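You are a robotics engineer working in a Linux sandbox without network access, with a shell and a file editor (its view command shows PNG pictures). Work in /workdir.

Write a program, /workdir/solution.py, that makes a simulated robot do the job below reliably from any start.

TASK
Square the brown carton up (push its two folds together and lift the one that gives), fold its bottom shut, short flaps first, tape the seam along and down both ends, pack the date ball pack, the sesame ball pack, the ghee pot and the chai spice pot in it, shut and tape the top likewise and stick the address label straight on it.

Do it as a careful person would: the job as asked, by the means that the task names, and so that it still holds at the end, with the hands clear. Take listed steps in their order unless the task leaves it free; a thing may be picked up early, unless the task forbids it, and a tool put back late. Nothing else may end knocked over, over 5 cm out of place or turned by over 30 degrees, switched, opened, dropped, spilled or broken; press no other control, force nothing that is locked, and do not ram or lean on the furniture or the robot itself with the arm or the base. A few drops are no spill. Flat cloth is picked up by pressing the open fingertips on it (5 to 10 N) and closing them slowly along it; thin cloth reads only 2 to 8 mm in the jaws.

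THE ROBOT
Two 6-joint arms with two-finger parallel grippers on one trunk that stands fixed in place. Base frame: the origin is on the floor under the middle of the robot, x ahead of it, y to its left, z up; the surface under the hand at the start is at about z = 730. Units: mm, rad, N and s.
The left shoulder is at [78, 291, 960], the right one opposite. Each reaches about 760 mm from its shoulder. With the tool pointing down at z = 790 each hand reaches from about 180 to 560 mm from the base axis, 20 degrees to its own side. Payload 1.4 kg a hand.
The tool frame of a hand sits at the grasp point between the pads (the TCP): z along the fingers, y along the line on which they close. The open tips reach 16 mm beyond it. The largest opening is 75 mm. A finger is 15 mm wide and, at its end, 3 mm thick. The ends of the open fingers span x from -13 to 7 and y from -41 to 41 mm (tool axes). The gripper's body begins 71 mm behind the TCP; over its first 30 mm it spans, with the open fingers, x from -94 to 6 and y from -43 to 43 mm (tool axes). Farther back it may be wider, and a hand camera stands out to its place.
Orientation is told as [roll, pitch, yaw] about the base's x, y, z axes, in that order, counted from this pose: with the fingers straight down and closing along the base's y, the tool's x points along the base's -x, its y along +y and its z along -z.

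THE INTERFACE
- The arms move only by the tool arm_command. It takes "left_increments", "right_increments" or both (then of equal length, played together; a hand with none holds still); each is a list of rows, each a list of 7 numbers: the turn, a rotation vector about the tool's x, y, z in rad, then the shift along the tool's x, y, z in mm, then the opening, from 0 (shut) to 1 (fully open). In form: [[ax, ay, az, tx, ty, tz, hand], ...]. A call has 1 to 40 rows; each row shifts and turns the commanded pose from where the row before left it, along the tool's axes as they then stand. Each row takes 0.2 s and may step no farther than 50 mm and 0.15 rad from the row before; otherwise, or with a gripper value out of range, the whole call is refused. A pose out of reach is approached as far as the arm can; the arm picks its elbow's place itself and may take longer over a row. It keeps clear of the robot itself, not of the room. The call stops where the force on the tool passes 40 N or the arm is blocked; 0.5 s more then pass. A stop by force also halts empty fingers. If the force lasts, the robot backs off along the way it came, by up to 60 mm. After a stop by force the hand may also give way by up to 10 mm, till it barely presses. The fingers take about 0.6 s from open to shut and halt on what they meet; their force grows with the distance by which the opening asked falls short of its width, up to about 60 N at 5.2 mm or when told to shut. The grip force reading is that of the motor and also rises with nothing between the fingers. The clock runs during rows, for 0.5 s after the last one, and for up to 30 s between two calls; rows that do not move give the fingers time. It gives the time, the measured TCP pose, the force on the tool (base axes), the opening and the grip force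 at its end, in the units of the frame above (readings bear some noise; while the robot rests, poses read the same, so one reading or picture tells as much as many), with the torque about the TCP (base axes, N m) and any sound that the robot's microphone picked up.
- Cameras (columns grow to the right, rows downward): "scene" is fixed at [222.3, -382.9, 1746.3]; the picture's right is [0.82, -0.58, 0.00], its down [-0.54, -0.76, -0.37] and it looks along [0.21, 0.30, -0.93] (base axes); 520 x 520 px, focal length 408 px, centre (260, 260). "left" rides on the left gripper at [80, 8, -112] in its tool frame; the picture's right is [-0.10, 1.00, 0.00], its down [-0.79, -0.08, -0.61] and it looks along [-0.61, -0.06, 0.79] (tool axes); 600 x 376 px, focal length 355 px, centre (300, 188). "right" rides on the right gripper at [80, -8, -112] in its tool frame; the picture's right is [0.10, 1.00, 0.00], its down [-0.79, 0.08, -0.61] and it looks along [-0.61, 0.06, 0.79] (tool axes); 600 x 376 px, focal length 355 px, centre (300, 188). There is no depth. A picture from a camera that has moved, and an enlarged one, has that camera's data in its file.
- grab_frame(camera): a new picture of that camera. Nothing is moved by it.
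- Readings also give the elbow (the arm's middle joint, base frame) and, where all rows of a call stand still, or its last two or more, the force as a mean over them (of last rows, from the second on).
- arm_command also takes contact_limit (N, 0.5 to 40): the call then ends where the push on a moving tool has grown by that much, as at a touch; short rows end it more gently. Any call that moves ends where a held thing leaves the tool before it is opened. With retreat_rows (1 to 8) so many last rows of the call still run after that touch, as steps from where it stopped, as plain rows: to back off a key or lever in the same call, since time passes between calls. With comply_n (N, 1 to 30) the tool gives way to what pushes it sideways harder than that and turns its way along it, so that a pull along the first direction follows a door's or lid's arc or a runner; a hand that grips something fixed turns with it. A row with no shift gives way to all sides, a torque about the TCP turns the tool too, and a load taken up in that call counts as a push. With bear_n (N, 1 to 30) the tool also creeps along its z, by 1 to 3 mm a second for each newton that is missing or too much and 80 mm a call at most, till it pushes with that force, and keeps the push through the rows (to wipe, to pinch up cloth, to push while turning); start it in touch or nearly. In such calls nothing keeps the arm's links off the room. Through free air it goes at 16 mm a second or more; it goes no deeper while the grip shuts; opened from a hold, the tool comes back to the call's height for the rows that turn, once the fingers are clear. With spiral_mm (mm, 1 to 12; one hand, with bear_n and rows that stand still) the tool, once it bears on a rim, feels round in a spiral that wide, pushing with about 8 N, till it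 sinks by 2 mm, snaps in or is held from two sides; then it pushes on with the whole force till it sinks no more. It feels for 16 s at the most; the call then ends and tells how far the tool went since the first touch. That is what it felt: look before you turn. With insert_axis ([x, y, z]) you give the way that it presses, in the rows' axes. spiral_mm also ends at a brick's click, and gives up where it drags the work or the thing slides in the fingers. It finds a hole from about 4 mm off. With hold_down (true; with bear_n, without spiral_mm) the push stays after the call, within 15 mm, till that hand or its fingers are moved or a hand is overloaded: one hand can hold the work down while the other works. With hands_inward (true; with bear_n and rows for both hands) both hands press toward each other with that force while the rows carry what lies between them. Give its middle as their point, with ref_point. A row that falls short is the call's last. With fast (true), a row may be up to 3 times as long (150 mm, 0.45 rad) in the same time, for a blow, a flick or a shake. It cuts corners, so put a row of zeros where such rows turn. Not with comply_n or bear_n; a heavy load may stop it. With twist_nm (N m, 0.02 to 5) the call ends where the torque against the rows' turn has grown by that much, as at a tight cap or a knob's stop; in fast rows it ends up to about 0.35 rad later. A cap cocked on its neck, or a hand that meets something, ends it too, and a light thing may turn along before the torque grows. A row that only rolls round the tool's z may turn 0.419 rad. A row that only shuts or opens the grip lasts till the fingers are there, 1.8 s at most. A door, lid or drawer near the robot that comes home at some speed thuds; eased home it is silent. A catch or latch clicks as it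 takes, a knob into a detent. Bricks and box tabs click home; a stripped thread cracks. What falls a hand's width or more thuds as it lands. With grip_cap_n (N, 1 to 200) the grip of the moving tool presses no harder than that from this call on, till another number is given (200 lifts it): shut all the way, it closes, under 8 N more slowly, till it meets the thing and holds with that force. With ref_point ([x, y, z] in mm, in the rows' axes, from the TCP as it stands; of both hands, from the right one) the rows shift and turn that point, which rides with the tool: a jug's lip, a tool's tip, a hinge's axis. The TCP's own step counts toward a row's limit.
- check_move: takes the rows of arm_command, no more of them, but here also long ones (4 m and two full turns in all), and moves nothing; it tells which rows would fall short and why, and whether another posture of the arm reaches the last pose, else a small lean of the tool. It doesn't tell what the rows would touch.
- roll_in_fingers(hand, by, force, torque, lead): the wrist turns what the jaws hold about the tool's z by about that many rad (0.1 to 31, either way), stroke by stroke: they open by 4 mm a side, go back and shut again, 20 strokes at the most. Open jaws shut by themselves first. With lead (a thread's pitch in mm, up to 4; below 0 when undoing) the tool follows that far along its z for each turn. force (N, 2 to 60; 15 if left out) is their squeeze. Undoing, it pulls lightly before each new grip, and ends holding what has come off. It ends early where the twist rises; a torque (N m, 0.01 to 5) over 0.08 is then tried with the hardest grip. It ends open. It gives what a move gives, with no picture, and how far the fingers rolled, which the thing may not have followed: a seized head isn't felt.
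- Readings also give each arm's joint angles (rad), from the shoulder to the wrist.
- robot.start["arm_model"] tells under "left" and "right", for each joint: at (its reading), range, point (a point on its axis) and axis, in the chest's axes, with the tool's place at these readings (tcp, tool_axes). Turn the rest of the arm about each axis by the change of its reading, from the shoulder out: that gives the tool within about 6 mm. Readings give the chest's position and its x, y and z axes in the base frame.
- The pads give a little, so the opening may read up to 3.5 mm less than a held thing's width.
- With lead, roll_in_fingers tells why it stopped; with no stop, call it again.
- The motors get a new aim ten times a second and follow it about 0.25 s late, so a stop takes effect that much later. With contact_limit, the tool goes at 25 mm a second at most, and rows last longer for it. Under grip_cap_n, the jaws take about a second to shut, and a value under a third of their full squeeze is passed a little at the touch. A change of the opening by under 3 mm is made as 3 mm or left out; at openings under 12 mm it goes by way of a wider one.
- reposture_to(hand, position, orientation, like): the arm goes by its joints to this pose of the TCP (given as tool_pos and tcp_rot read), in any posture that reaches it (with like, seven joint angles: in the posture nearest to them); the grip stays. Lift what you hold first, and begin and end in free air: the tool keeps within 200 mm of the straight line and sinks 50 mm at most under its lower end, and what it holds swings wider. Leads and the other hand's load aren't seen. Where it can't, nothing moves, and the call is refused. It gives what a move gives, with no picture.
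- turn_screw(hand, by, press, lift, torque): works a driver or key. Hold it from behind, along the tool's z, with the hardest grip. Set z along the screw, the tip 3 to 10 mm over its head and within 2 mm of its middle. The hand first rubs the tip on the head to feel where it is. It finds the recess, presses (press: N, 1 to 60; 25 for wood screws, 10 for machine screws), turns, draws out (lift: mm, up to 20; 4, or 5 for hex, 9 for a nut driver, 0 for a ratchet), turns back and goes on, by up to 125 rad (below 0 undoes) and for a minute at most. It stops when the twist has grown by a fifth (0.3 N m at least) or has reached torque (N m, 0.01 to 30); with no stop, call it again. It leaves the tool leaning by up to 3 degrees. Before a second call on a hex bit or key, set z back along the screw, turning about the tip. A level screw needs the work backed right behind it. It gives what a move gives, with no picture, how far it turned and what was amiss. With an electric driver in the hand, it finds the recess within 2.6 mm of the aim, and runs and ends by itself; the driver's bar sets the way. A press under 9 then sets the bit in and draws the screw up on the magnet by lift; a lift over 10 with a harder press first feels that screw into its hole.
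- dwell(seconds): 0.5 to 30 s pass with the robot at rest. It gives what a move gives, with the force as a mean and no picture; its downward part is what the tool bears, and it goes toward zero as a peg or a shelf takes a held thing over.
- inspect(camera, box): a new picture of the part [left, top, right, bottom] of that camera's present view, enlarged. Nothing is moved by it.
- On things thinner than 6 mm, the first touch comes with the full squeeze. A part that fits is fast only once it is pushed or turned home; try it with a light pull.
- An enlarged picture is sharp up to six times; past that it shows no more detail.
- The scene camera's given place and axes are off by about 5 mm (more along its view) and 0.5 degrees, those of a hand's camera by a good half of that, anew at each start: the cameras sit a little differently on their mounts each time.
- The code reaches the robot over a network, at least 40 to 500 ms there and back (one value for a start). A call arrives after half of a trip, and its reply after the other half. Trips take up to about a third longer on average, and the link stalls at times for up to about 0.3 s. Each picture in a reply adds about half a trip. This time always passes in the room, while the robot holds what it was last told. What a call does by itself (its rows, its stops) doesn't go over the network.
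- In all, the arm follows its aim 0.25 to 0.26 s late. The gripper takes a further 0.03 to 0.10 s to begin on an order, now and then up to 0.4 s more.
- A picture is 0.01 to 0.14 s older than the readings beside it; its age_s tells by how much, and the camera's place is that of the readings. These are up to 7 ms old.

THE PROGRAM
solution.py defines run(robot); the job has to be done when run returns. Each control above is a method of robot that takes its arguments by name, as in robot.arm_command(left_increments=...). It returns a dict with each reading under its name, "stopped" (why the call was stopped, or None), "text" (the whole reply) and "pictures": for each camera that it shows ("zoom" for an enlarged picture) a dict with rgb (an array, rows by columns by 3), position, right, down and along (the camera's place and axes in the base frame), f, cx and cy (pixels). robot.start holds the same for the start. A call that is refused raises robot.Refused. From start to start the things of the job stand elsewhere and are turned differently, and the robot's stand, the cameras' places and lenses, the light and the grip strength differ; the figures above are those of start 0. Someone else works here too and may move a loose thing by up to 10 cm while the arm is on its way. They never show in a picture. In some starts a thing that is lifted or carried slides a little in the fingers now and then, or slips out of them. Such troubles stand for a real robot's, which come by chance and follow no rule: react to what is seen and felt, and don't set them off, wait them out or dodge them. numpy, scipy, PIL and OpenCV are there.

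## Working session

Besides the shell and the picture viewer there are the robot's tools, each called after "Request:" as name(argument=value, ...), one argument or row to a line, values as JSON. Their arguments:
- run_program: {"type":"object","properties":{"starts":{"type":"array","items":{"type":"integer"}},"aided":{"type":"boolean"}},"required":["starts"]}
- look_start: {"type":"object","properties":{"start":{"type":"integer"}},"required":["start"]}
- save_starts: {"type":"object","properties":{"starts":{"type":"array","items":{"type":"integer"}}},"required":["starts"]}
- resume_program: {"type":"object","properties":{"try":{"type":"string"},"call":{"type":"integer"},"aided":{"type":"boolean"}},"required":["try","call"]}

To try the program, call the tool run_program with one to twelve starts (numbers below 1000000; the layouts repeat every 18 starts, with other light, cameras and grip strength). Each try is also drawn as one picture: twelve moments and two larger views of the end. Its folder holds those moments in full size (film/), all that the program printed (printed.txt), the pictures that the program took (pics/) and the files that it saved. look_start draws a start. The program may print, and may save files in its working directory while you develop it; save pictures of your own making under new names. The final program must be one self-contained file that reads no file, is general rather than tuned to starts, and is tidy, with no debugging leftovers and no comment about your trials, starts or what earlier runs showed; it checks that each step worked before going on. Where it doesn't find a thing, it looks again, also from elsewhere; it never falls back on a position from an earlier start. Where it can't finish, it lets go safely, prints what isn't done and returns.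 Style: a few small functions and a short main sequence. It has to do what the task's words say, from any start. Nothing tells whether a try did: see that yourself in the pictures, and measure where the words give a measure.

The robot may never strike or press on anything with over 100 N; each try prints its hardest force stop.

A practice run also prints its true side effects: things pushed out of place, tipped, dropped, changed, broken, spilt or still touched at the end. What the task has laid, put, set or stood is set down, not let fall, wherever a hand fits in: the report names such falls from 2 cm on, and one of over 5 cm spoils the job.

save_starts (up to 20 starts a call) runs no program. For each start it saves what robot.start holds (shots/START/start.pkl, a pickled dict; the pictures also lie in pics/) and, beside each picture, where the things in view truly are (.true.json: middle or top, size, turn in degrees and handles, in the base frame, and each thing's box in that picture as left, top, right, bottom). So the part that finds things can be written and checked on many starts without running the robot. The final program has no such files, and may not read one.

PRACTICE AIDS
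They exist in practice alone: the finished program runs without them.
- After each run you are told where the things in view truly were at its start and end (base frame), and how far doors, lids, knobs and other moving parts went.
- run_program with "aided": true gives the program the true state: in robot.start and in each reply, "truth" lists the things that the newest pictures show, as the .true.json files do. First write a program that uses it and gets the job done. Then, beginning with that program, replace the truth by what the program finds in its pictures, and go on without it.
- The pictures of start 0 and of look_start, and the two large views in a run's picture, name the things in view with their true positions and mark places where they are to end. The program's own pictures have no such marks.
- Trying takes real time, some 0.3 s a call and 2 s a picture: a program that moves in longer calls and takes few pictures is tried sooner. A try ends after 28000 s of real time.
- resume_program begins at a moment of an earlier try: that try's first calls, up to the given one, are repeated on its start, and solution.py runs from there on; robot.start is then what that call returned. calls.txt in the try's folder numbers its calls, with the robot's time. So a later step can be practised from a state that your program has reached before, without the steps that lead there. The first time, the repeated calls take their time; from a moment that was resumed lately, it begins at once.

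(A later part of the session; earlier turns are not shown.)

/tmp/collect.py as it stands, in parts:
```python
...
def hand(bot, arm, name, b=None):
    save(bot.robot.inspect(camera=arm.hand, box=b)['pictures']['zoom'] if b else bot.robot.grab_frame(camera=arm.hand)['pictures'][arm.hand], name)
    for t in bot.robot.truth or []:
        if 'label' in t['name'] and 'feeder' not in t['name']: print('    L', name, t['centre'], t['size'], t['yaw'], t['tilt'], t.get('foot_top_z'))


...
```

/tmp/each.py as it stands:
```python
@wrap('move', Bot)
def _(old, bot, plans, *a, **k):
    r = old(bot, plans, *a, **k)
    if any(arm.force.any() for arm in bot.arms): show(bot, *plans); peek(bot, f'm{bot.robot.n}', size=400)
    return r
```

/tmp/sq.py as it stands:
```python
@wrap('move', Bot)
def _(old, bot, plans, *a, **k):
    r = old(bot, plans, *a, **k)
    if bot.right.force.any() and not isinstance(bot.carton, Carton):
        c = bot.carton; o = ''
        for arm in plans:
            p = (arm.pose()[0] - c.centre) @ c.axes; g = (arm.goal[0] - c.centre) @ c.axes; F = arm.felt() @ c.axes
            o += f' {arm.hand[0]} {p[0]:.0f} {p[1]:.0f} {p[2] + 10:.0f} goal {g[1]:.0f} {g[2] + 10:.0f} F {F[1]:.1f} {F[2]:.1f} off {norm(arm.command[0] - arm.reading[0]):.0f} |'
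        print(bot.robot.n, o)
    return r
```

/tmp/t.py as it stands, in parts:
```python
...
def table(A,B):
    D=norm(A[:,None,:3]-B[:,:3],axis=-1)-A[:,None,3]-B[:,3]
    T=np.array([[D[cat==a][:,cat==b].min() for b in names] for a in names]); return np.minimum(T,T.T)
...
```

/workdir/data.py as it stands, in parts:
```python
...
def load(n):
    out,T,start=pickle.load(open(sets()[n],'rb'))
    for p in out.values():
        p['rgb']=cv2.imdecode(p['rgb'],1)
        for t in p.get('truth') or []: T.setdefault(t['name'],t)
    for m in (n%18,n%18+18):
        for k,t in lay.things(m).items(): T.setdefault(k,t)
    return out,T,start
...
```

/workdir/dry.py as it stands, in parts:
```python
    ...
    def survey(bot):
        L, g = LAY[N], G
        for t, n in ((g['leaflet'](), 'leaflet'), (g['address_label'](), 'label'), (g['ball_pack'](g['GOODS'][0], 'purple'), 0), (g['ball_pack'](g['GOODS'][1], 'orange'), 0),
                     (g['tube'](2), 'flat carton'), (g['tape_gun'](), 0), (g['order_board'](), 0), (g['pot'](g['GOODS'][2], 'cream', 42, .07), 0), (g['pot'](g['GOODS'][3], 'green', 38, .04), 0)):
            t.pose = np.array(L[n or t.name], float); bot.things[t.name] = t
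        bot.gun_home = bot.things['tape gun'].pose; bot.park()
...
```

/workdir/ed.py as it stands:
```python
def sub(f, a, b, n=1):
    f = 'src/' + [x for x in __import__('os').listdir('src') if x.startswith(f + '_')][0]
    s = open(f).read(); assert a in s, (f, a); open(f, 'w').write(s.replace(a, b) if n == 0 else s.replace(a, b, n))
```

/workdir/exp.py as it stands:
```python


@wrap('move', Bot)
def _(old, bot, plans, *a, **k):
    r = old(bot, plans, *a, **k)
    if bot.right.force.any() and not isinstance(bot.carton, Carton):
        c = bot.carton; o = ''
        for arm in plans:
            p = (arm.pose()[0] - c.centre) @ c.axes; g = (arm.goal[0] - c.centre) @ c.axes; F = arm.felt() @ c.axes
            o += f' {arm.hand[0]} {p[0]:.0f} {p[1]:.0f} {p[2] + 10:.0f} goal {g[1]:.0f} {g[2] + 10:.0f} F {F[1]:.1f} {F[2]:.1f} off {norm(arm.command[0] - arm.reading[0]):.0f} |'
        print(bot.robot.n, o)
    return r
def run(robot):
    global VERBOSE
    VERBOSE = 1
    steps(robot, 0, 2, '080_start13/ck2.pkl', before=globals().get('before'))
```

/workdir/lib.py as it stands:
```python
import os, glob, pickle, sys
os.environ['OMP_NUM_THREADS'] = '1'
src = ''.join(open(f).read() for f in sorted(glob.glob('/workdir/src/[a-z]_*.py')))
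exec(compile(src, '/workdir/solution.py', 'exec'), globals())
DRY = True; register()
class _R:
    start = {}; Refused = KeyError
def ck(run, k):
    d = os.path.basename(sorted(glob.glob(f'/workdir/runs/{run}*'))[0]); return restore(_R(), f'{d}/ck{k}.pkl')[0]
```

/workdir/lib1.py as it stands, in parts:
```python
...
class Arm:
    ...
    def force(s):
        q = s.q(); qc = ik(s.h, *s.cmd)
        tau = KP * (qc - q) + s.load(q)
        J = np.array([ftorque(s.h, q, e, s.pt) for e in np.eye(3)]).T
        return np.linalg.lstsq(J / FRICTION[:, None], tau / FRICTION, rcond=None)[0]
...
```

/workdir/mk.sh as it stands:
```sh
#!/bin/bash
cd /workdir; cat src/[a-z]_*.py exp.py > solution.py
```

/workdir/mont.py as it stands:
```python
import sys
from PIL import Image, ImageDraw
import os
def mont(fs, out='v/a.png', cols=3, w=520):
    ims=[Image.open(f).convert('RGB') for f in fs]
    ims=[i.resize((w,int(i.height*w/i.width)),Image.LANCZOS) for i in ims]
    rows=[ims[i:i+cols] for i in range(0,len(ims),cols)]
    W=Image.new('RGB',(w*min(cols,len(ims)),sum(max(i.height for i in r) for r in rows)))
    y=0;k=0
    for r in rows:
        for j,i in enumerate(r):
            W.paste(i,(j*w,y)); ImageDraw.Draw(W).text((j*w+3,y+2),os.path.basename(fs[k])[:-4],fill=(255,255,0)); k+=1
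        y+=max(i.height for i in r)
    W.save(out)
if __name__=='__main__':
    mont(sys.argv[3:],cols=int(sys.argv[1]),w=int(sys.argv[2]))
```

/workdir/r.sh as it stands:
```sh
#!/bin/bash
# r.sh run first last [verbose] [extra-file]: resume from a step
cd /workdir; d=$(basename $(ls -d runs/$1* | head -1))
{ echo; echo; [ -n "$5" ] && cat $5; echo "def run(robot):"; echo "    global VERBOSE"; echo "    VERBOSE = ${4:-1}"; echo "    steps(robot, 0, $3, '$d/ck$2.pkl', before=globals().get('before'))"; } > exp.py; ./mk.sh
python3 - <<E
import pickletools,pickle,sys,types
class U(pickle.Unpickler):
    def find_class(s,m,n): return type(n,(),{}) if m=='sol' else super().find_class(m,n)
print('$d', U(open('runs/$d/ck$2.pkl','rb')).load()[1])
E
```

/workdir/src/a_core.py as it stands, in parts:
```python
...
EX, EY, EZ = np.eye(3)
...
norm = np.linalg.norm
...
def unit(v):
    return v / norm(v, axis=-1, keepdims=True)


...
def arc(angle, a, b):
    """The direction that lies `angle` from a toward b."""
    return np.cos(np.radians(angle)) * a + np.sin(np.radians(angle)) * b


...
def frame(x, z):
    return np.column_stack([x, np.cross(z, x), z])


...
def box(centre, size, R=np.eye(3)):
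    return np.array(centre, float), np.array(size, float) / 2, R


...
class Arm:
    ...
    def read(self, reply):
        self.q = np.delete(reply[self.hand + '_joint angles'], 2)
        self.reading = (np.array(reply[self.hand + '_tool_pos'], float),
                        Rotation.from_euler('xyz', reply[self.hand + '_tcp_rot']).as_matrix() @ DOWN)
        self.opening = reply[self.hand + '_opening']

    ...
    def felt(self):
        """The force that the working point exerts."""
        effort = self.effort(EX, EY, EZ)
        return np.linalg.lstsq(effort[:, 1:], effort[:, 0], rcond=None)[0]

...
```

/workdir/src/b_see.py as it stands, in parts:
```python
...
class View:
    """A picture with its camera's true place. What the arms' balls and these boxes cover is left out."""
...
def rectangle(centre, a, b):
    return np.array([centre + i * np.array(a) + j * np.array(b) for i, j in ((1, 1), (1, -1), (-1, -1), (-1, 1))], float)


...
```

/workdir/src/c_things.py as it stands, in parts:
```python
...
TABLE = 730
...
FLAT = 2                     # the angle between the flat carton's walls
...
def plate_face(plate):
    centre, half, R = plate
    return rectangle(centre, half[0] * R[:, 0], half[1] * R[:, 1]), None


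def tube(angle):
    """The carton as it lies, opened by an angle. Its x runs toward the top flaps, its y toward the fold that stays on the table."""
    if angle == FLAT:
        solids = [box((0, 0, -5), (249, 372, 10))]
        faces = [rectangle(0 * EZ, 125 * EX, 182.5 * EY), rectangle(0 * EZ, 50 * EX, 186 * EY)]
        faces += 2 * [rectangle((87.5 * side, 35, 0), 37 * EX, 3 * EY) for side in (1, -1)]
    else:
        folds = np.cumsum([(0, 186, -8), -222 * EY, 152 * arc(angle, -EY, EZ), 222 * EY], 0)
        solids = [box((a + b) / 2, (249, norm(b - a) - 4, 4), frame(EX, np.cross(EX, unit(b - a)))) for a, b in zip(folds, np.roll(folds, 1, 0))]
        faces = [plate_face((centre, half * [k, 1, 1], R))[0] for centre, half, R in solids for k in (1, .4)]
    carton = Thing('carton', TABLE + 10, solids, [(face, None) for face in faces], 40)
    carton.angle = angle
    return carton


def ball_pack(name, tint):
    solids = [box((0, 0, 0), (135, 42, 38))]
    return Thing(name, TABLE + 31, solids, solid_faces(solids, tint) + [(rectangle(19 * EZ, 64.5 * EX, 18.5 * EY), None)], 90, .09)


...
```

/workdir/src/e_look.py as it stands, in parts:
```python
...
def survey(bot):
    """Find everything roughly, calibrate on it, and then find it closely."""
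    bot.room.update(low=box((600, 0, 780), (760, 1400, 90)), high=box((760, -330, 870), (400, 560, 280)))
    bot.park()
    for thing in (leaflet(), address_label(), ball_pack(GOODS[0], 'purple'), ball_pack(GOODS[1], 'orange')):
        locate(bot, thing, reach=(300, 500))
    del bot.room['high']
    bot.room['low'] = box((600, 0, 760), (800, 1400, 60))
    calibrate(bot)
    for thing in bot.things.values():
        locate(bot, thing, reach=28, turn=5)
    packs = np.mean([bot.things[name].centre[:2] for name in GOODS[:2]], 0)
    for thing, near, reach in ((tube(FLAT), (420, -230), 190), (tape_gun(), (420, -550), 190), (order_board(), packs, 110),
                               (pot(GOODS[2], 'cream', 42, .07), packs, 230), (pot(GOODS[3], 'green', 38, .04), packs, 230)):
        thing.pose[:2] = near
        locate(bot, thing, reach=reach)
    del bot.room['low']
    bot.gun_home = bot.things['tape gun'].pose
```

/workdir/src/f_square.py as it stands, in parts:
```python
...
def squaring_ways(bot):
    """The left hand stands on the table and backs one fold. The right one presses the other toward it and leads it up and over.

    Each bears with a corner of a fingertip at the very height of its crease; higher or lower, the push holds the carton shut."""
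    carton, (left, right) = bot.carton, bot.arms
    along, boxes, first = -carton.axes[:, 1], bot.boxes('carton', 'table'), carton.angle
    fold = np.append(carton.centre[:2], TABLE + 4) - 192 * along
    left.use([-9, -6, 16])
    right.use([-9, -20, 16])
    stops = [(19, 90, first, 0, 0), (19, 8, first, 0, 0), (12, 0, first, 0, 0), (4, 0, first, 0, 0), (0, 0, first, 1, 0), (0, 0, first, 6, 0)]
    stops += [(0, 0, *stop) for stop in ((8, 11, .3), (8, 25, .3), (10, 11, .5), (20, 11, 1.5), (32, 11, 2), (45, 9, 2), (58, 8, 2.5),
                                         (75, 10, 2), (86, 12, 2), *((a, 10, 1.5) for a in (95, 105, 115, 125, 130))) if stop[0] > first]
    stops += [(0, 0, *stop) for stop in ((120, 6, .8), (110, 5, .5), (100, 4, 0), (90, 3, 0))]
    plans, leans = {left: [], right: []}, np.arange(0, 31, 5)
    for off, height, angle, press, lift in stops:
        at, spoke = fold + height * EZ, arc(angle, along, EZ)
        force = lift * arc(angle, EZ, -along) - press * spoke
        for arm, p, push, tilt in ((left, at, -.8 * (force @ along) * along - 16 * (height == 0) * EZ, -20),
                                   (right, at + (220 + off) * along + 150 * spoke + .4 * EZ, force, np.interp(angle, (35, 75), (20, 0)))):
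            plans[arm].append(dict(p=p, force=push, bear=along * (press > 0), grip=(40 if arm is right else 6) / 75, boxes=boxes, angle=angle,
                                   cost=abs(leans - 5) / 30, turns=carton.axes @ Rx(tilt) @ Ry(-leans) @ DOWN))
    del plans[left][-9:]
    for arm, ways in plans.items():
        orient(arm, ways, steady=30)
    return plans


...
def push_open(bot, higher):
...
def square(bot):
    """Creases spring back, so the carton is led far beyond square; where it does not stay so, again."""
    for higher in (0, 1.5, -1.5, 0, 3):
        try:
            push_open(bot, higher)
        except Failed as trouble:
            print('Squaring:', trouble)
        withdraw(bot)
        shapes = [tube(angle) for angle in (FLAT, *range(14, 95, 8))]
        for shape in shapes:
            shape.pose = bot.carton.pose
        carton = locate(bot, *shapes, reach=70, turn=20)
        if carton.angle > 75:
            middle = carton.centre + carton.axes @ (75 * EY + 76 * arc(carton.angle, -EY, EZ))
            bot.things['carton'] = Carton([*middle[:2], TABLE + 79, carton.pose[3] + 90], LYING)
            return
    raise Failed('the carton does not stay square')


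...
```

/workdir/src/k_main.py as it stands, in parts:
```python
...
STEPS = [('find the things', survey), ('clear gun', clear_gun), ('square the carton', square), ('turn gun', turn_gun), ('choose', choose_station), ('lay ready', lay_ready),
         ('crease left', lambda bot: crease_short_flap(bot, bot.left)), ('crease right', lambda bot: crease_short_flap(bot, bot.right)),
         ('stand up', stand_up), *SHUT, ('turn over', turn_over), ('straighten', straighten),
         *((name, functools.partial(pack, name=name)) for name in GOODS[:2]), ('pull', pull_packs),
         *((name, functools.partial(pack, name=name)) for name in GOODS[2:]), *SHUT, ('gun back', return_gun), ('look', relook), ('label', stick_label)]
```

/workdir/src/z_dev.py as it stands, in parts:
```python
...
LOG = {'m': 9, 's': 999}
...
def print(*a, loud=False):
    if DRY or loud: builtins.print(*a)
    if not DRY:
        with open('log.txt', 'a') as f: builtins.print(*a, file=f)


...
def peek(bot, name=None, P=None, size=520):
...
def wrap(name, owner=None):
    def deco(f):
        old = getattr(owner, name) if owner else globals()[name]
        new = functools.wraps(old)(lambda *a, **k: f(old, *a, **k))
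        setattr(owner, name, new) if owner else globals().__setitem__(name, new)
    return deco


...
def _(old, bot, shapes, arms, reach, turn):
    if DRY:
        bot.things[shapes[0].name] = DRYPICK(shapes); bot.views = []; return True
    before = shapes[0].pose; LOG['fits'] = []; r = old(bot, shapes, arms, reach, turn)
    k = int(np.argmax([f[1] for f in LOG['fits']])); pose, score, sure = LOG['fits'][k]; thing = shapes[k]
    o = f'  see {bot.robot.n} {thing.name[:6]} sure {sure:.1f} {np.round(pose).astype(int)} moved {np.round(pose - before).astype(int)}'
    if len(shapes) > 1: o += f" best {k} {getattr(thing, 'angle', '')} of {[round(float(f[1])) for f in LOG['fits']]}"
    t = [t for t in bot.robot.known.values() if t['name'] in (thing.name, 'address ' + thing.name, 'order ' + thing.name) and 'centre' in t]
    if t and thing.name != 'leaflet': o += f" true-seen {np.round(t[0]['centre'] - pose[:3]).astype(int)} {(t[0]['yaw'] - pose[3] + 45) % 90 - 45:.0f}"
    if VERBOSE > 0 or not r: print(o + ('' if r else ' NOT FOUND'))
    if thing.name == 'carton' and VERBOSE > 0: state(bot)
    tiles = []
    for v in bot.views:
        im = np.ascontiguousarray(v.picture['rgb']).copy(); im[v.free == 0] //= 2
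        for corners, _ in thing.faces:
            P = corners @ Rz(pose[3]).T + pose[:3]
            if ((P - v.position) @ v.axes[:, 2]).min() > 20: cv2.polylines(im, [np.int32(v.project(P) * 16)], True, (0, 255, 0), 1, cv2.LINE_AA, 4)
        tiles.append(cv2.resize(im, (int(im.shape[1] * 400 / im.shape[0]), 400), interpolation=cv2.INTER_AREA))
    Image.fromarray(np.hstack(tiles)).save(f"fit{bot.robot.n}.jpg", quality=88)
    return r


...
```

```bash
cd /workdir; cut -c1-200 runs/086_start13/log.txt; ./r.sh 080_start0 8 8 1 /tmp/each.py
```

```text
  see 107 carton sure 2.4 [ 470 -225  740   26] moved [0 0 0 0]
  T 107  [('', ([442.0, -160.0, 732.0], -64.0)), ('left', 2.0)]
109  l -2 194 5 goal 192 2 F -2.5 -7.6 off 27 | r -1 -195 8 goal -197 1 F -0.4 -7.1 off 26 |
119  r 1 -178 11 goal -178 10 F 1.0 1.0 off 8 |
120  r 1 -178 11 goal -178 10 F 1.0 0.7 off 8 |
121  r 0 -178 11 goal -178 10 F 1.1 0.6 off 8 |
122  r -0 -178 11 goal -178 10 F 1.2 0.4 off 8 |
123  l -5 195 4 goal 192 4 F -11.0 -18.3 off 33 | r -1 -178 16 goal -177 25 F 11.1 2.2 off 79 |
124  l -5 196 4 goal 192 4 F -11.2 -18.5 off 33 | r -2 -177 19 goal -176 30 F 11.3 2.6 off 80 |
125  l -5 195 4 goal 192 4 F -10.7 -18.5 off 35 | r -2 -171 72 goal -155 84 F 12.3 -0.1 off 87 |
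Squaring: the fold does not give
  see 131 carton sure 2.1 [ 460 -240  740   25] moved [-10 -16   0  -1] best 1 14 of [217, 241, 208, 158, 142, 123, 120, 111, 112, 99, 99, 89]
  T 131  [('', ([439.0, -153.0, 732.0], -65.0))]
  see 138 carton sure 1.3 [ 460 -240  740   25] moved [0 0 0 0]
  T 138  [('', ([439.0, -153.0, 732.0], -65.0)), ('left', 2.0)]
153  r -1 -166 40 goal -174 42 F -0.0 0.8 off 4 |
154  r -1 -164 41 goal -174 42 F -0.4 0.9 off 5 |
155  r -1 -165 41 goal -174 42 F -0.4 1.1 off 6 |
156  r -0 -165 42 goal -174 42 F -0.1 1.2 off 5 |
157  l -2 190 11 goal 192 10 F -5.9 -17.4 off 64 | r -7 -131 42 goal -174 42 F 0.3 -0.2 off 2 |
158  l -2 181 12 goal 192 10 F -8.1 -14.6 off 39 | r -18 -89 52 goal -169 57 F -0.2 1.1 off 5 |
Squaring: the fold slips from the fingers
  see 163 carton sure 2.0 [ 465 -252  740   26] moved [  5 -11   0   0] best 1 14 of [220, 231, 198, 146, 131, 115, 101, 94, 115, 89, 98, 82]
  T 163  [('', ([444.0, -164.0, 732.0], -65.0))]
  see 170 carton sure 1.2 [ 465 -251  740   26] moved [0 0 0 0]
  T 170  [('', ([444.0, -164.0, 732.0], -65.0)), ('left', 2.0)]
187  r -3 -168 39 goal -174 39 F 0.1 0.5 off 5 |
188  r 0 -165 38 goal -174 39 F -0.3 1.1 off 6 |
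189  r -0 -166 40 goal -174 39 F -0.4 0.4 off 5 |
190  l -2 190 11 goal 192 10 F -5.9 -17.3 off 67 | r -7 -132 36 goal -174 39 F 0.5 -0.2 off 4 |
191  l -2 180 13 goal 192 10 F -7.8 -14.5 off 41 | r -18 -90 46 goal -169 54 F 0.1 0.5 off 5 |
Squaring: the fold slips from the fingers
  see 196 carton sure 2.1 [ 468 -262  740   25] moved [  2 -11   0  -1] best 1 14 of [221, 239, 201, 150, 130, 110, 102, 114, 116, 89, 101, 96]
  T 196  [('', ([447.0, -174.0, 732.0], -65.0))]
  see 203 carton sure 1.3 [ 463 -264  740   25] moved [-4 -2  0  0]
  T 203  [('', ([447.0, -174.0, 732.0], -65.0)), ('left', 2.0)]
220  r -2 -168 38 goal -174 41 F 0.3 0.2 off 5 |
221  r -1 -166 38 goal -174 41 F -0.2 0.3 off 6 |
222  r -0 -165 40 goal -174 41 F -0.2 0.3 off 6 |
223  r -1 -164 39 goal -174 41 F -0.4 0.6 off 7 |
224  l -1 191 11 goal 192 10 F -6.3 -18.2 off 71 | r -8 -130 38 goal -174 41 F 0.3 -0.8 off 5 |
225  l -2 181 13 goal 192 10 F -8.4 -15.6 off 46 | r -16 -88 49 goal -169 56 F 0.1 0.6 off 4 |
Squaring: the fold slips from the fingers
  see 230 carton sure 2.0 [ 470 -274  740   24] moved [  6 -10   0  -1] best 1 14 of [217, 232, 206, 151, 137, 105, 100, 97, 124, 96, 103, 91]
  T 230  [('', ([450.0, -186.0, 732.0], -66.0))]
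  see 237 carton sure 1.2 [ 470 -274  740   24] moved [0 0 0 0]
  T 237  [('', ([450.0, -186.0, 732.0], -66.0)), ('left', 2.0)]
254  r -0 -167 43 goal -174 44 F 0.2 0.3 off 6 |
255  r -1 -166 42 goal -174 44 F -0.2 0.1 off 6 |
256  r 0 -165 43 goal -174 44 F -0.3 0.2 off 7 |
257  l -2 190 11 goal 192 10 F -5.6 -17.0 off 74 | r -6 -131 41 goal -174 44 F 0.5 -0.4 off 3 |
258  l -2 184 11 goal 192 10 F -8.6 -15.6 off 47 | r -15 -89 51 goal -169 59 F 0.2 0.3 off 4 |
Squaring: the fold slips from the fingers
  see 263 carton sure 2.0 [ 471 -281  740   24] moved [ 2 -8  0  0] best 1 14 of [219, 232, 201, 147, 131, 104, 99, 95, 126, 114, 100, 90]
  T 263  [('', ([452.0, -193.0, 732.0], -66.0))]
  FAILED the carton does not stay square ['square:1131'] step 2
    263  l [285.  401.4 969.3] e [ 3.  -2.2 -0.7] [-0.1 -0.1  0.1] F [-0.3  0.3  0.5] o 6.1
    263  r [ -33.6 -528.9  973.9] e [-1.8 -1.8  3.9] [0.1 0.2 0. ] F [ 0.1 -0.  -3.3] o 39.5
#2 square the carton @100 t607 cpu 59 m 0.10 s 25 g 33 
  T 264 s2 [('', ([452.0, -193.0, 732.0], -66.0))]
080_start0 230
```

```bash
cd /workdir; sed -i 's/left.use(\[-9, -6, 16\])/left.use([3, -6, 16])/; s/right.use(\[-9, -20, 16\])/right.use([3, -20, 16])/' src/f_square.py; ls runs/080_start13/pics | tail -12; cat runs/080_start13/pics/$(ls runs/080_start13/pics | grep json | tail -1) | head -30; grep carton runs/080_start13/log.txt | head -3; tail -5 runs/080_start13/calls.txt | cut -c1-200; cat data.py | head -30
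```

```text
108_right.json
108_right.png
125_zoom.json
125_zoom.png
131_zoom.json
131_zoom.png
132_left.json
132_left.png
133_right.json
133_right.png
156_zoom.json
156_zoom.png
{"position": [32.7, -1264.8, 2050.2], "right": [0.9314, -0.3641, 0.0], "down": [-0.2466, -0.6308, -0.7357], "along": [0.2679, 0.6852, -0.6773], "f": 1696.2, "cx": 235.1, "cy": 71.2, "age_s": 0.123}  see 75 carton sure 2.7 [ 470 -225  740   26] moved [50  5  0 26]
  see 107 carton sure 2.3 [ 470 -224  740   26] moved [0 0 0 0]
#2 square the carton @100 t300 cpu 4 m 0.21 s 25 g 36 
123 280.0 s arm_command
124 286.3 s arm_command
125 294.0 s arm_command
126 299.6 s arm_command
127 299.9 s inspect
import pickle, glob, cv2, numpy as np, os, sys, time
sys.path.insert(0,'/workdir'); import lay
def sets():
    d={}
    for f in sorted(glob.glob('/workdir/runs/*/data.pkl')): d[int(f.split('start')[1].split('/')[0])]=f
    return d
def load(n):
    out,T,start=pickle.load(open(sets()[n],'rb'))
    for p in out.values():
        p['rgb']=cv2.imdecode(p['rgb'],1)
        for t in p.get('truth') or []: T.setdefault(t['name'],t)
    for m in (n%18,n%18+18):
        for k,t in lay.things(m).items(): T.setdefault(k,t)
    return out,T,start
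def sheet(ims,cols,w,name='a'):
    h=max(int(i.shape[0]*w/i.shape[1]) for i in ims); tiles=[]
    for i in ims:
        i=i if i.ndim==3 else np.dstack([i]*3); r=cv2.resize(np.uint8(np.clip(i,0,255)),(w,int(i.shape[0]*w/i.shape[1])),interpolation=cv2.INTER_AREA); t=np.zeros((h,w,3),np.uint8); t[:len(r)]=r; tiles.append(t)
    tiles+=[tiles[0]*0]*(-len(tiles)%cols)
    cv2.imwrite(f'/workdir/v/{name}.png',np.vstack([np.hstack(tiles[i:i+cols]) for i in range(0,len(tiles),cols)])[...,::-1])
```

```bash
cd /workdir; df -h /workdir | tail -1; du -sh runs; python3 - <<'E'
from ed import sub
s = open('src/c_things.py').read()
a, b = s.index('def tube'), s.index('def ball_pack')
s = s[:a] + '''class Tube(Thing):
    """The carton as it lies, opened by an angle. Its x runs toward the top flaps, its y toward the fold that stays on the table."""

    def __init__(self, angle):
        folds = np.cumsum([(0, 186, -8), -222 * EY, 152 * arc(angle, -EY, EZ) + 3 * EZ, 222 * EY], 0)
        solids = [box((a + b) / 2, (249, norm(b - a) - 3, 4), frame(EX, np.cross(EX, unit(b - a)))) for a, b in zip(folds, np.roll(folds, 1, 0))]
        faces = [plate_face((centre, half * [k, 1, 1], R)) for centre, half, R in solids for k in (1, .4)]
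        super().__init__('carton', TABLE + 10, solids, faces, 40)
        self.angle = angle


def flat_carton():
    carton = Tube(FLAT)
    slots = [rectangle((87.5 * side, 35, 0), 37 * EX, 3 * EY) for side in (1, -1)]
    carton.faces = [(face, None) for face in (rectangle(0 * EZ, 125 * EX, 182.5 * EY), rectangle(0 * EZ, 50 * EX, 186 * EY), *slots, *slots)]
    carton.solids = [box((0, 0, -5), (249, 372, 10))]
    return carton


''' + s[b:]
open('src/c_things.py', 'w').write(s)
sub('e', "(tube(FLAT), (420", "(flat_carton(), (420")
sub('f', "[tube(angle) for angle in (FLAT, *range(14, 95, 8))]", "[Tube(angle) for angle in (FLAT, *range(14, 95, 8))]")
for f in ('dry.py', 'plot.py'):
    s = open(f).read().replace("g['tube'](2)", "g['flat_carton']()").replace("tube(2)", "flat_carton()"); open(f, 'w').write(s)
sub('z', "    tiles = []\n", "    tiles = []\n    pickle.dump(([(cv2.imencode('.jpg', v.picture['rgb'], [1, 97])[1], {k: v.picture[k] for k in ('f', 'cx', 'cy')}, v.position, v.axes, v.gain, cv2.imencode('.png', v.free)[1]) for v in bot.views], thing, pose, bot.robot.truth), open(f'see{bot.robot.n}.pkl', 'wb'))\n")
open('lib.py', 'a').write('''def seen(f):
    vs, thing, pose, truth = pickle.load(open(f, 'rb')); views = []
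    for jpg, pic, position, axes, gain, free in vs:
        v = View(dict(pic, rgb=cv2.imdecode(jpg, 1)), position, axes, gain); v.free = cv2.imdecode(free, 0); views.append(v)
    return views, thing, pose, truth
''')
E
cat >> /tmp/sq.py <<'E'
@wrap('lead_fold')
def _(old, bot, plans, step=5):
    try: return old(bot, plans, step)
    finally:
        if plans[bot.right][-1]['angle'] < 50: peek(bot); print('      ', [(t['name'][13:], t['centre'][2]) for t in bot.robot.truth if t['name'].endswith(('wall', 'carton'))])
@wrap('square')
def _(old, bot):
    push_open(bot, 0)
STEPS[2] = 'square', square
E
./r.sh 080_start13 2 2 1 /tmp/sq.py
```

```text
/dev/vda        252G  3.6G   78G   5% /
1.6G	runs
080_start13 100
```

Request:
resume_program(
  try="080_start13",
  call=100,
  aided=true,
)

```text
start 13: the program ran to its end; ended at 329 s after 45 calls; force stops 0; side effects: none; picture: runs/087_start13/film.png
truly, at the start (base frame, mm): brown carton middle [442.0, -160.0, 732.0], turned -64.0 degrees; date ball pack middle [489.0, 282.0, 761.0], turned -15.0 degrees; brown carton inside top [402.0, -180.0, 808.0], turned -64.0 degrees; sesame ball pack middle [467.0, 200.0, 761.0], turned -15.0 degrees; ghee pot middle [399.0, 119.0, 763.0], turned -15.0 degrees; chai spice pot middle [486.0, 96.0, 761.0], turned -15.0 degrees; address label middle [648.0, -33.0, 805.0], turned -97.0 degrees; brown carton left bottom flap middle [350.0, -166.0, 738.0], turned to 0.0 degrees (shut 90.0, open 0.0); brown carton front bottom flap middle [362.0, -199.0, 732.0], turned to 0.0 degrees (shut 90.0, open 0.0); brown carton left wall middle [427.0, -129.0, 738.0], turned to 2.0 degrees (shut 90.0, open 0.0); brown carton left top flap middle [503.0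, -92.0, 738.0], turned to 0.0 degrees (shut 90.0, open 0.0); brown carton back bottom flap middle [427.0, -334.0, 741.0], turned to 0.0 degrees (shut 90.0, open 0.0); brown carton front top flap middle [522.0, -122.0, 732.0], turned to 0.0 degrees (shut 90.0, open 0.0); brown carton back wall middle [507.0, -295.0, 741.0], turned to 178.0 degrees (shut 90.0, open 0.0); brown carton back top flap middle [587.0, -257.0, 741.0], turned to 0.0 degrees (shut 90.0, open 0.0); order board middle [464.0, 185.0, 736.0], turned -15.0 degrees
truly, at the end (base frame, mm): brown carton middle [453.0, -182.0, 732.0], turned -68.0 degrees; date ball pack middle [489.0, 282.0, 761.0], turned -15.0 degrees; brown carton inside top [412.0, -198.0, 808.0], turned -68.0 degrees; sesame ball pack middle [467.0, 200.0, 761.0], turned -15.0 degrees; ghee pot middle [399.0, 119.0, 763.0], turned -15.0 degrees; chai spice pot middle [486.0, 96.0, 761.0], turned -15.0 degrees; address label middle [648.0, -33.0, 805.0], turned -97.0 degrees; brown carton back wall middle [457.0, -191.0, 885.0], turned to 93.9 degrees (shut 90.0, open 0.0); brown carton back top flap middle [539.0, -158.0, 885.0], turned to 0.0 degrees (shut 90.0, open 0.0); brown carton back bottom flap middle [375.0, -224.0, 885.0], turned to 0.0 degrees (shut 90.0, open 0.0); brown carton right wall middle [497.0, -290.0, 808.0], turned to 86.1 degrees (shut 90.0, open 0.0); brown carton right top flap middle [576.0, -258.0, 808.0], turned to -0.0 degrees (shut 90.0, open 0.0); brown carton right bottom flap middle [418.0, -322.0, 808.0], turned to -0.0 degrees (shut 90.0, open 0.0); brown carton left wall middle [413.0, -83.0, 809.0], turned to 86.1 degrees (shut 90.0, open 0.0); brown carton front top flap middle [536.0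, -148.0, 732.0], turned to 0.0 degrees (shut 90.0, open 0.0); brown carton front bottom flap middle [371.0, -215.0, 732.0], turned to 0.1 degrees (shut 90.0, open 0.0)
truly, parts that move: brown carton left bottom flap turns from 90 (shut) to 0 (open) degrees: 0 at the start, 0 to 0 on the way, 0 at the end; brown carton front bottom flap turns from 90 (shut) to 0 (open) degrees: 0 at the start, 0 to 0.1 on the way, 0.1 at the end; brown carton left wall turns from 90 (shut) to 0 (open) degrees: 2 at the start, 2 to 135 on the way, 86.1 at the end; brown carton left top flap turns from 90 (shut) to 0 (open) degrees: 0 at the start, 0 to 0 on the way, 0 at the end; brown carton back bottom flap turns from 90 (shut) to 0 (open) degrees: 0 at the start, 0 to 0 on the way, 0 at the end; brown carton front top flap turns from 90 (shut) to 0 (open) degrees: 0 at the start, 0 to 0 on the way, 0 at the end; brown carton back wall turns from 90 (shut) to 0 (open) degrees: 178 at the start, 45 to 178 on the way, 93.9 at the end; brown carton back top flap turns from 90 (shut) to 0 (open) degrees: 0 at the start, 0 to 0 on the way, 0 at the end
END 3 @ 145
```

```bash
cd /workdir; cut -c1-200 runs/087_start13/log.txt; tail -n +16 /tmp/d2.txt
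```

```text
  see 107 carton sure 2.3 [ 470 -224  740   26] moved [0 0 0 0]
  T 107  [('', ([442.0, -160.0, 732.0], -64.0)), ('left', 2.0)]
110  l -2 195 4 goal 192 2 F -2.3 -6.8 off 26 | r -3 -195 4 goal -197 1 F -0.4 -6.1 off 22 |
119  r -0 -176 11 goal -178 10 F 0.7 -0.9 off 8 |
120  r 0 -176 10 goal -178 10 F 0.8 -0.6 off 8 |
121  l -5 196 4 goal 192 4 F -10.9 -18.0 off 32 | r -0 -175 17 goal -177 25 F 10.7 0.5 off 80 |
  T 122  [('', ([439.0, -150.0, 734.0], -65.0)), ('left', 2.0)]
       [('', 734.0), ('right wall', 741.0), ('left wall', 740.0), ('back wall', 746.0)]
123  l -5 197 3 goal 192 4 F -10.9 -17.8 off 32 | r -2 -174 20 goal -176 30 F 10.8 0.9 off 80 |
  T 124  [('', ([438.0, -150.0, 732.0], -65.0)), ('left', 6.2)]
       [('', 732.0), ('right wall', 740.0), ('left wall', 744.0), ('back wall', 752.0)]
125  l -5 197 3 goal 192 4 F -10.5 -17.9 off 34 | r -2 -157 75 goal -155 84 F 10.8 -1.9 off 78 |
  T 126  [('', ([450.0, -146.0, 732.0], -68.0)), ('left', 28.3)]
       [('', 732.0), ('right wall', 768.0), ('left wall', 771.0), ('back wall', 807.0)]
127  l -5 197 3 goal 192 4 F -8.1 -17.8 off 45 | r 1 -138 104 goal -134 110 F 8.3 -3.1 off 62 |
  T 128  [('', ([451.0, -147.0, 732.0], -68.0)), ('left', 41.9)]
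       [('', 732.0), ('left wall', 786.0), ('right wall', 782.0), ('back wall', 836.0)]
129  l -5 196 3 goal 192 4 F -6.8 -17.7 off 54 | r -1 -109 130 goal -107 132 F 6.4 -5.3 off 50 |
130  l -5 196 4 goal 192 4 F -5.2 -17.8 off 65 | r 2 -56 152 goal -67 149 F 1.9 -10.1 off 44 |
131  l -4 195 4 goal 192 4 F -3.9 -18.0 off 76 | r 5 -31 155 goal -38 154 F 0.6 -11.8 off 46 |
132  l -3 208 10 goal 207 16 F 0.8 1.0 off 3 |
133  l -1 252 121 goal 252 126 F 0.4 0.9 off 3 |
134  l 110 647 236 goal 647 240 F 0.3 3.0 off 5 |
135  r 5 -1 151 goal -15 154 F -2.3 -9.1 off 31 |
136  r 7 25 144 goal 11 149 F -3.7 -8.0 off 31 |
137  r 8 44 136 goal 35 140 F -4.9 -7.5 off 32 |
138  r -3 47 116 goal 58 127 F -2.8 -3.6 off 16 |
139  r -4 49 115 goal 68 119 F -2.6 -5.3 off 19 |
140  r -4 39 122 goal 47 134 F -0.4 -0.3 off 4 |
141  r -6 21 135 goal 23 145 F -0.0 -1.5 off 3 |
142  r -7 1 144 goal -2 152 F -0.3 -1.8 off 5 |
143  r -8 -20 151 goal -28 154 F -0.9 -2.6 off 8 |
#2 square @100 t329 cpu 5 m 0.18 s 25 g 38 
  T 145 s2 [('', ([453.0, -182.0, 732.0], -68.0)), ('left', 86.1)]
END 3 @ 145
station [ 450. -100.  136.] real 77
=== layout 16
  FAILED a hand is held up ['pack:1546', 'follow:722'] step 19
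    328  l [ 436.1 -211.   790. ] e [-45.9  69.3  -8.1] [ 0.  0. -0.] F [  3.8  -2.6 -10.1] o 41.0
    328  r [ -31.8 -527.1  970. ] e [0.  0.1 0. ] [ 0. -0.  0.] F [ 0.  0. -0.] o 0
#19 date ball pack @312 t749 cpu 0 m -0.19l[ 482 -280  798] s -32l[ 477 -279  846] g 39 <<<
station [ 480. -230.  128.] real 42
=== layout 17
#19 date ball pack @294 t710 cpu 1 m 0.15 s -11l[ 455 -265  781] g 34 <<<
#20 sesame ball pack @315 t749 cpu 1 m 0.14 s -11l[ 499 -231  781] g 28 <<<
#21 pull @336 t772 cpu 1 m -0.18l[ 483 -254  926] s -30l[ 502 -280  758] g 16 <<<
#22 ghee pot @352 t812 cpu 2 m -0.08l[ 469 -240  944] s -1l[ 391 -183  823] g 19 <<<
END 35 @ 593
station [ 440. -200.  128.] real 74
```

```bash
cd /workdir; cat > /tmp/each.py <<'E'
@wrap('move', Bot)
def _(old, bot, plans, *a, **k):
    r = old(bot, plans, *a, **k)
    if any(arm.force.any() for arm in bot.arms) or LOG.get('was'):
        print('  ', bot.robot.n, *[f'{a.hand[0]} {np.round(a.pose()[0]).astype(int)} e{np.round(a.pose()[0] - a.goal[0]).astype(int)} F{a.felt()}' for a in plans]); peek(bot, f'm{bot.robot.n}', size=460)
    LOG['was'] = any(arm.force.any() for arm in bot.arms)
    return r
E
./r.sh 080_start0 8 8 1 /tmp/each.py
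```

```text
080_start0 230
```

Request:
resume_program(
  try="080_start0",
  call=230,
  aided=true,
)

```text
start 0: the program ran to its end; ended at 633 s after 55 calls; force stops 0; side effects: none; picture: runs/088_start0/film.png
truly, at the start (base frame, mm): brown carton middle [407.0, -113.0, 732.0], turned -91.0 degrees; date ball pack middle [558.0, 227.0, 761.0], turned -75.0 degrees; brown carton inside top [362.0, -112.0, 808.0], turned -91.0 degrees; sesame ball pack middle [476.0, 205.0, 761.0], turned -75.0 degrees; ghee pot middle [373.0, 224.0, 763.0], turned -75.0 degrees; chai spice pot middle [396.0, 137.0, 761.0], turned -75.0 degrees; address label middle [694.0, -15.0, 805.0], turned -72.0 degrees; brown carton left bottom flap middle [323.0, -77.0, 738.0], turned to 0.0 degrees (shut 90.0, open 0.0); brown carton front bottom flap middle [318.0, -112.0, 732.0], turned to 0.0 degrees (shut 90.0, open 0.0); brown carton left wall middle [408.0, -78.0, 738.0], turned to 2.0 degrees (shut 90.0, open 0.0); brown carton back bottom flap middle [316.0, -262.0, 741.0], turned to 0.0 degrees (shut 90.0, open 0.0); brown carton back wall middle [405.0, -263.0, 741.0], turned to 178.0 degrees (shut 90.0, open 0.0); brown carton left top flap middle [493.0, -79.0, 738.0], turned to 0.0 degrees (shut 90.0, open 0.0); brown carton front top flap middle [496.0, -115.0, 732.0], turned to 0.0 degrees (shut 90.0, open 0.0); order board middle [461.0, 201.0, 736.0], turned -75.0 degrees; brown carton back top flap middle [493.0, -265.0, 741.0], turned to 0.0 degrees (shut 90.0, open 0.0)
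truly, at the end (base frame, mm): brown carton middle [447.0, -123.0, 885.0], turned -33.0 degrees; date ball pack middle [558.0, 227.0, 761.0], turned -75.0 degrees; sesame ball pack middle [476.0, 205.0, 761.0], turned -75.0 degrees; ghee pot middle [373.0, 224.0, 763.0], turned -75.0 degrees; chai spice pot middle [396.0, 137.0, 761.0], turned -75.0 degrees; address label middle [694.0, -15.0, 805.0], turned -72.0 degrees; brown carton front top flap middle [399.0, -197.0, 884.0], turned to 1.2 degrees (shut 90.0, open 0.0); brown carton left top flap middle [313.0, -137.0, 808.0], turned to 0.0 degrees (shut 90.0, open 0.0); brown carton front bottom flap middle [495.0, -48.0, 886.0], turned to -1.0 degrees (shut 90.0, open 0.0); brown carton left wall middle [359.0, -66.0, 808.0], turned to 84.5 degrees (shut 90.0, open 0.0); brown carton left bottom flap middle [420.0, -13.0, 811.0], turned to 36.1 degrees (shut 90.0, open 0.0); brown carton right top flap middle [501.0, -258.0, 808.0], turned to -0.0 degrees (shut 90.0, open 0.0); brown carton right wall middle [547.0, -187.0, 809.0], turned to 84.5 degrees (shut 90.0, open 0.0); brown carton back top flap middle [411.0, -204.0, 732.0], turned to 1.3 degrees (shut 90.0, open 0.0); brown carton back wall middle [459.0, -130.0, 732.0], turned to 95.5 degrees (shut 90.0, open 0.0); brown carton back bottom flap middle [507.0, -55.0, 732.0], turned to -0.6 degrees (shut 90.0, open 0.0)
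truly, parts that move: brown carton left bottom flap turns from 90 (shut) to 0 (open) degrees: 0 at the start, 0 to 77.7 on the way, 36.1 at the end; brown carton front bottom flap turns from 90 (shut) to 0 (open) degrees: 0 at the start, -3.5 to 0.1 on the way, -1 at the end; brown carton left wall turns from 90 (shut) to 0 (open) degrees: 2 at the start, 2 to 135 on the way, 84.5 at the end; brown carton back bottom flap turns from 90 (shut) to 0 (open) degrees: 0 at the start, -4.5 to 0 on the way, -0.6 at the end; brown carton back wall turns from 90 (shut) to 0 (open) degrees: 178 at the start, 45 to 178 on the way, 95.5 at the end; brown carton left top flap turns from 90 (shut) to 0 (open) degrees: 0 at the start, 0 to 0 on the way, 0 at the end; brown carton front top flap turns from 90 (shut) to 0 (open) degrees: 0 at the start, 0 to 1.5 on the way, 1.2 at the end; brown carton back top flap turns from 90 (shut) to 0 (open) degrees: 0 at the start, 0 to 1.3 on the way, 1.3 at the end
  FAILED the carton is not to be seen ['stand_up:1212', 'locate:861'] step 8
```

```bash
cd /workdir; cut -c1-200 runs/088_start0/log.txt | head -40; python3 mont.py 5 320 $(ls runs/088_start0/m*.png | head -15)
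```

```text
  see 237 carton sure 1.4 [ 425 -118  809  109] moved [ 7 -4  0  0]
  T 237  c[ 422 -113  809] d[5 2 0] r[1 1 0] w83.0 up[36 34 -2 -2] dn[0 -0 ? 0]
   241 l [371 -13 811] e[ 0 -1  3] F[ 2.6 -6.5 -2.5] r [ 444 -237  806] e[0 0 1] F[-1.9  4.8  0.1]
  T 242 m241 c[ 425 -122  809] d[-4  2  0] r[1 1 1] w83.1 up[36 34 -2 -2] dn[0 -0 ? 0]
   243 l [369 -11 828] e[-5  0 -7] F[ 0.4 -2.3  2.8] r [ 445 -235  829] e[-2  1 -2] F[-1.6  4.3  0.5]
  T 244 m243 c[ 424 -120  826] d[-2  2 17] r[-3  7  1] w83.2 up[36 34 -2 -2] dn[0 -0 ? 0]
   245 l [373 -11 853] e[-5 -1 -8] F[-0.2 -1.6  4. ] r [ 449 -234  856] e[-2  0 -1] F[-1.6  4.6  0.5]
  T 246 m245 c[ 426 -119  849] d[-2 -1 40] r[-7 18  1] w83.2 up[36 34 -2 -2] dn[0 -0 ? 0]
   247 l [376  -9 879] e[-5 -1 -8] F[ 0.5 -2.2  2.9] r [ 454 -233  882] e[ 0  1 -2] F[-1.9  4.1  0.9]
  T 248 m247 c[ 427 -118  870] d[-1 -2 61] r[-13  33   1] w83.2 up[36 34 -2 -2] dn[0 -0 ? ?]
   249 l [378  -8 905] e[-6 -1 -9] F[ 0.6 -2.4  2.9] r [ 458 -231  909] e[ 0  1 -2] F[-1.6  4.   0.8]
  T 250 m249 c[ 420 -120  877] d[ 0  5 68] r[ 32 -71   3] w83.2 up[0 -0 ? ?] dn[36 34 -2 -2]
   251 l [378  -9 906] e[-3  0 -6] F[ 2.5 -3.8  0.9] r [ 486 -217  916] e[-1  3  8] F[-1.9  4.5 -1. ]
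  T 252 m251 c[ 429 -116  882] d[ 0 -4 73] r[ 30 -59  10] w83.0 up[0 -0 ? ?] dn[36 34 -2 -2]
   253 l [369 -19 904] e[-1  1 -3] F[ 3.2 -3.8  0.1] r [ 513 -203  917] e[-1  3 11] F[-2.3  4.5 -1.7]
  T 254 m253 c[ 435 -118  882] d[-4 -9 73] r[ 32 -49  20] w83.0 up[0 -0 ? ?] dn[36 34 -2 -2]
   255 l [369 -24 904] e[-1  3 -1] F[ 4.2 -4.7 -1. ] r [ 538 -185  913] e[-2  4 10] F[-3.6  3.7 -1.3]
  T 256 m255 c[ 445 -117  883] d[ -6 -19  74] r[ 31 -39  27] w82.8 up[0 -0 ? ?] dn[36 34 -2 -2]
   257 l [369 -27 887] e[-1  0  0] F[ 2.8 -3.1  0.1] r [ 541 -183  897] e[ 1  6 12] F[-2.7  2.5 -1.5]
  T 258 m257 c[ 446 -119  873] d[ -9 -20  64] r[ 26 -35  30] w82.5 up[0 -0 ? ?] dn[36 34 -2 -2]
   259 l [370 -27 877] e[1 0 2] F[ 3.6 -4.1 -0.8] r [ 541 -183  888] e[ 1  6 15] F[-2.4  3.1 -1.9]
  T 260 m259 c[ 446 -121  867] d[-10 -19  58] r[ 22 -32  31] w82.5 up[0 -0 ? ?] dn[36 34 -2 -2]
   261 l [367 -26 873] e[-1  0 -2] F[-0.4  0.3  0.7] r [ 542 -189  878] e[2 1 4] F[ 0.6  0.1 -0.3]
  T 262 m261 c[ 452 -126  809] d[-17 -23   0] r[-1 -1 38] w84.5 up[0 -0 ? 1] dn[36 34 ? -1]
  see 266 carton sure 0.7 [ 416 -168  856  147] moved [-34 -68   0  11] NOT FOUND
  see 267 carton sure 0.9 [ 430 -147  856  147] moved [-20 -47   0  11] NOT FOUND
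  see 271 carton sure 0.7 [ 430 -147  856  147] moved [-20 -47   0  11] NOT FOUND
  T 271  c[ 453 -126  809] d[-20  17 -47] r[ 69 -57  10] w84.5 up[0 ? ? 1] dn[36 ? -1 -1]
  see 275 carton sure 0.6 [ 448 -104  856  148] moved [-2 -4  0 12] NOT FOUND
  T 275  c[ 453 -126  809] d[-20  16 -47] r[-71  54   8] w84.5 up[36 ? -1 ?] dn[0 -0 1 1]
  see 278 carton sure 0.8 [ 416 -168  856  147] moved [-34 -68   0  11] NOT FOUND
  T 278  c[ 453 -125  810] d[-20  16 -46] r[-71  54   8] w84.5 up[36 ? -1 ?] dn[0 -0 1 1]
  see 281 carton sure 0.7 [ 450 -122  856  147] moved [  0 -22   0  11] NOT FOUND
  T 281  c[ 453 -126  808] d[-20  16 -48] r[-72  54   7] w84.5 up[? ? -1 ?] dn[0 -0 1 1]
  see 284 carton sure 0.9 [ 414 -167  856  147] moved [-36 -67   0  11] NOT FOUND
  T 284  c[ 453 -126  809] d[-20  16 -47] r[-71  54   8] w84.5 up[36 ? -1 ?] dn[0 -0 1 1]
  FAILED the carton is not to be seen ['stand_up:1212', 'locate:861'] step 8
    284  l [282.6 403.2 969.7] e [ 0.5 -0.4 -0.3] [-0.2 -0.3 -0. ] F [-0.1  0.2  0.3] o 0.0
    284  r [ 350.9 -124.  1022.9] e [ 2.  -1.2  3.8] [ 0.4  0.4 -0. ] F [-3.9  0.1  2.1] o 75.0
#8 stand up @230 t630 cpu 31 m 0.16 s 3 g 21 
```

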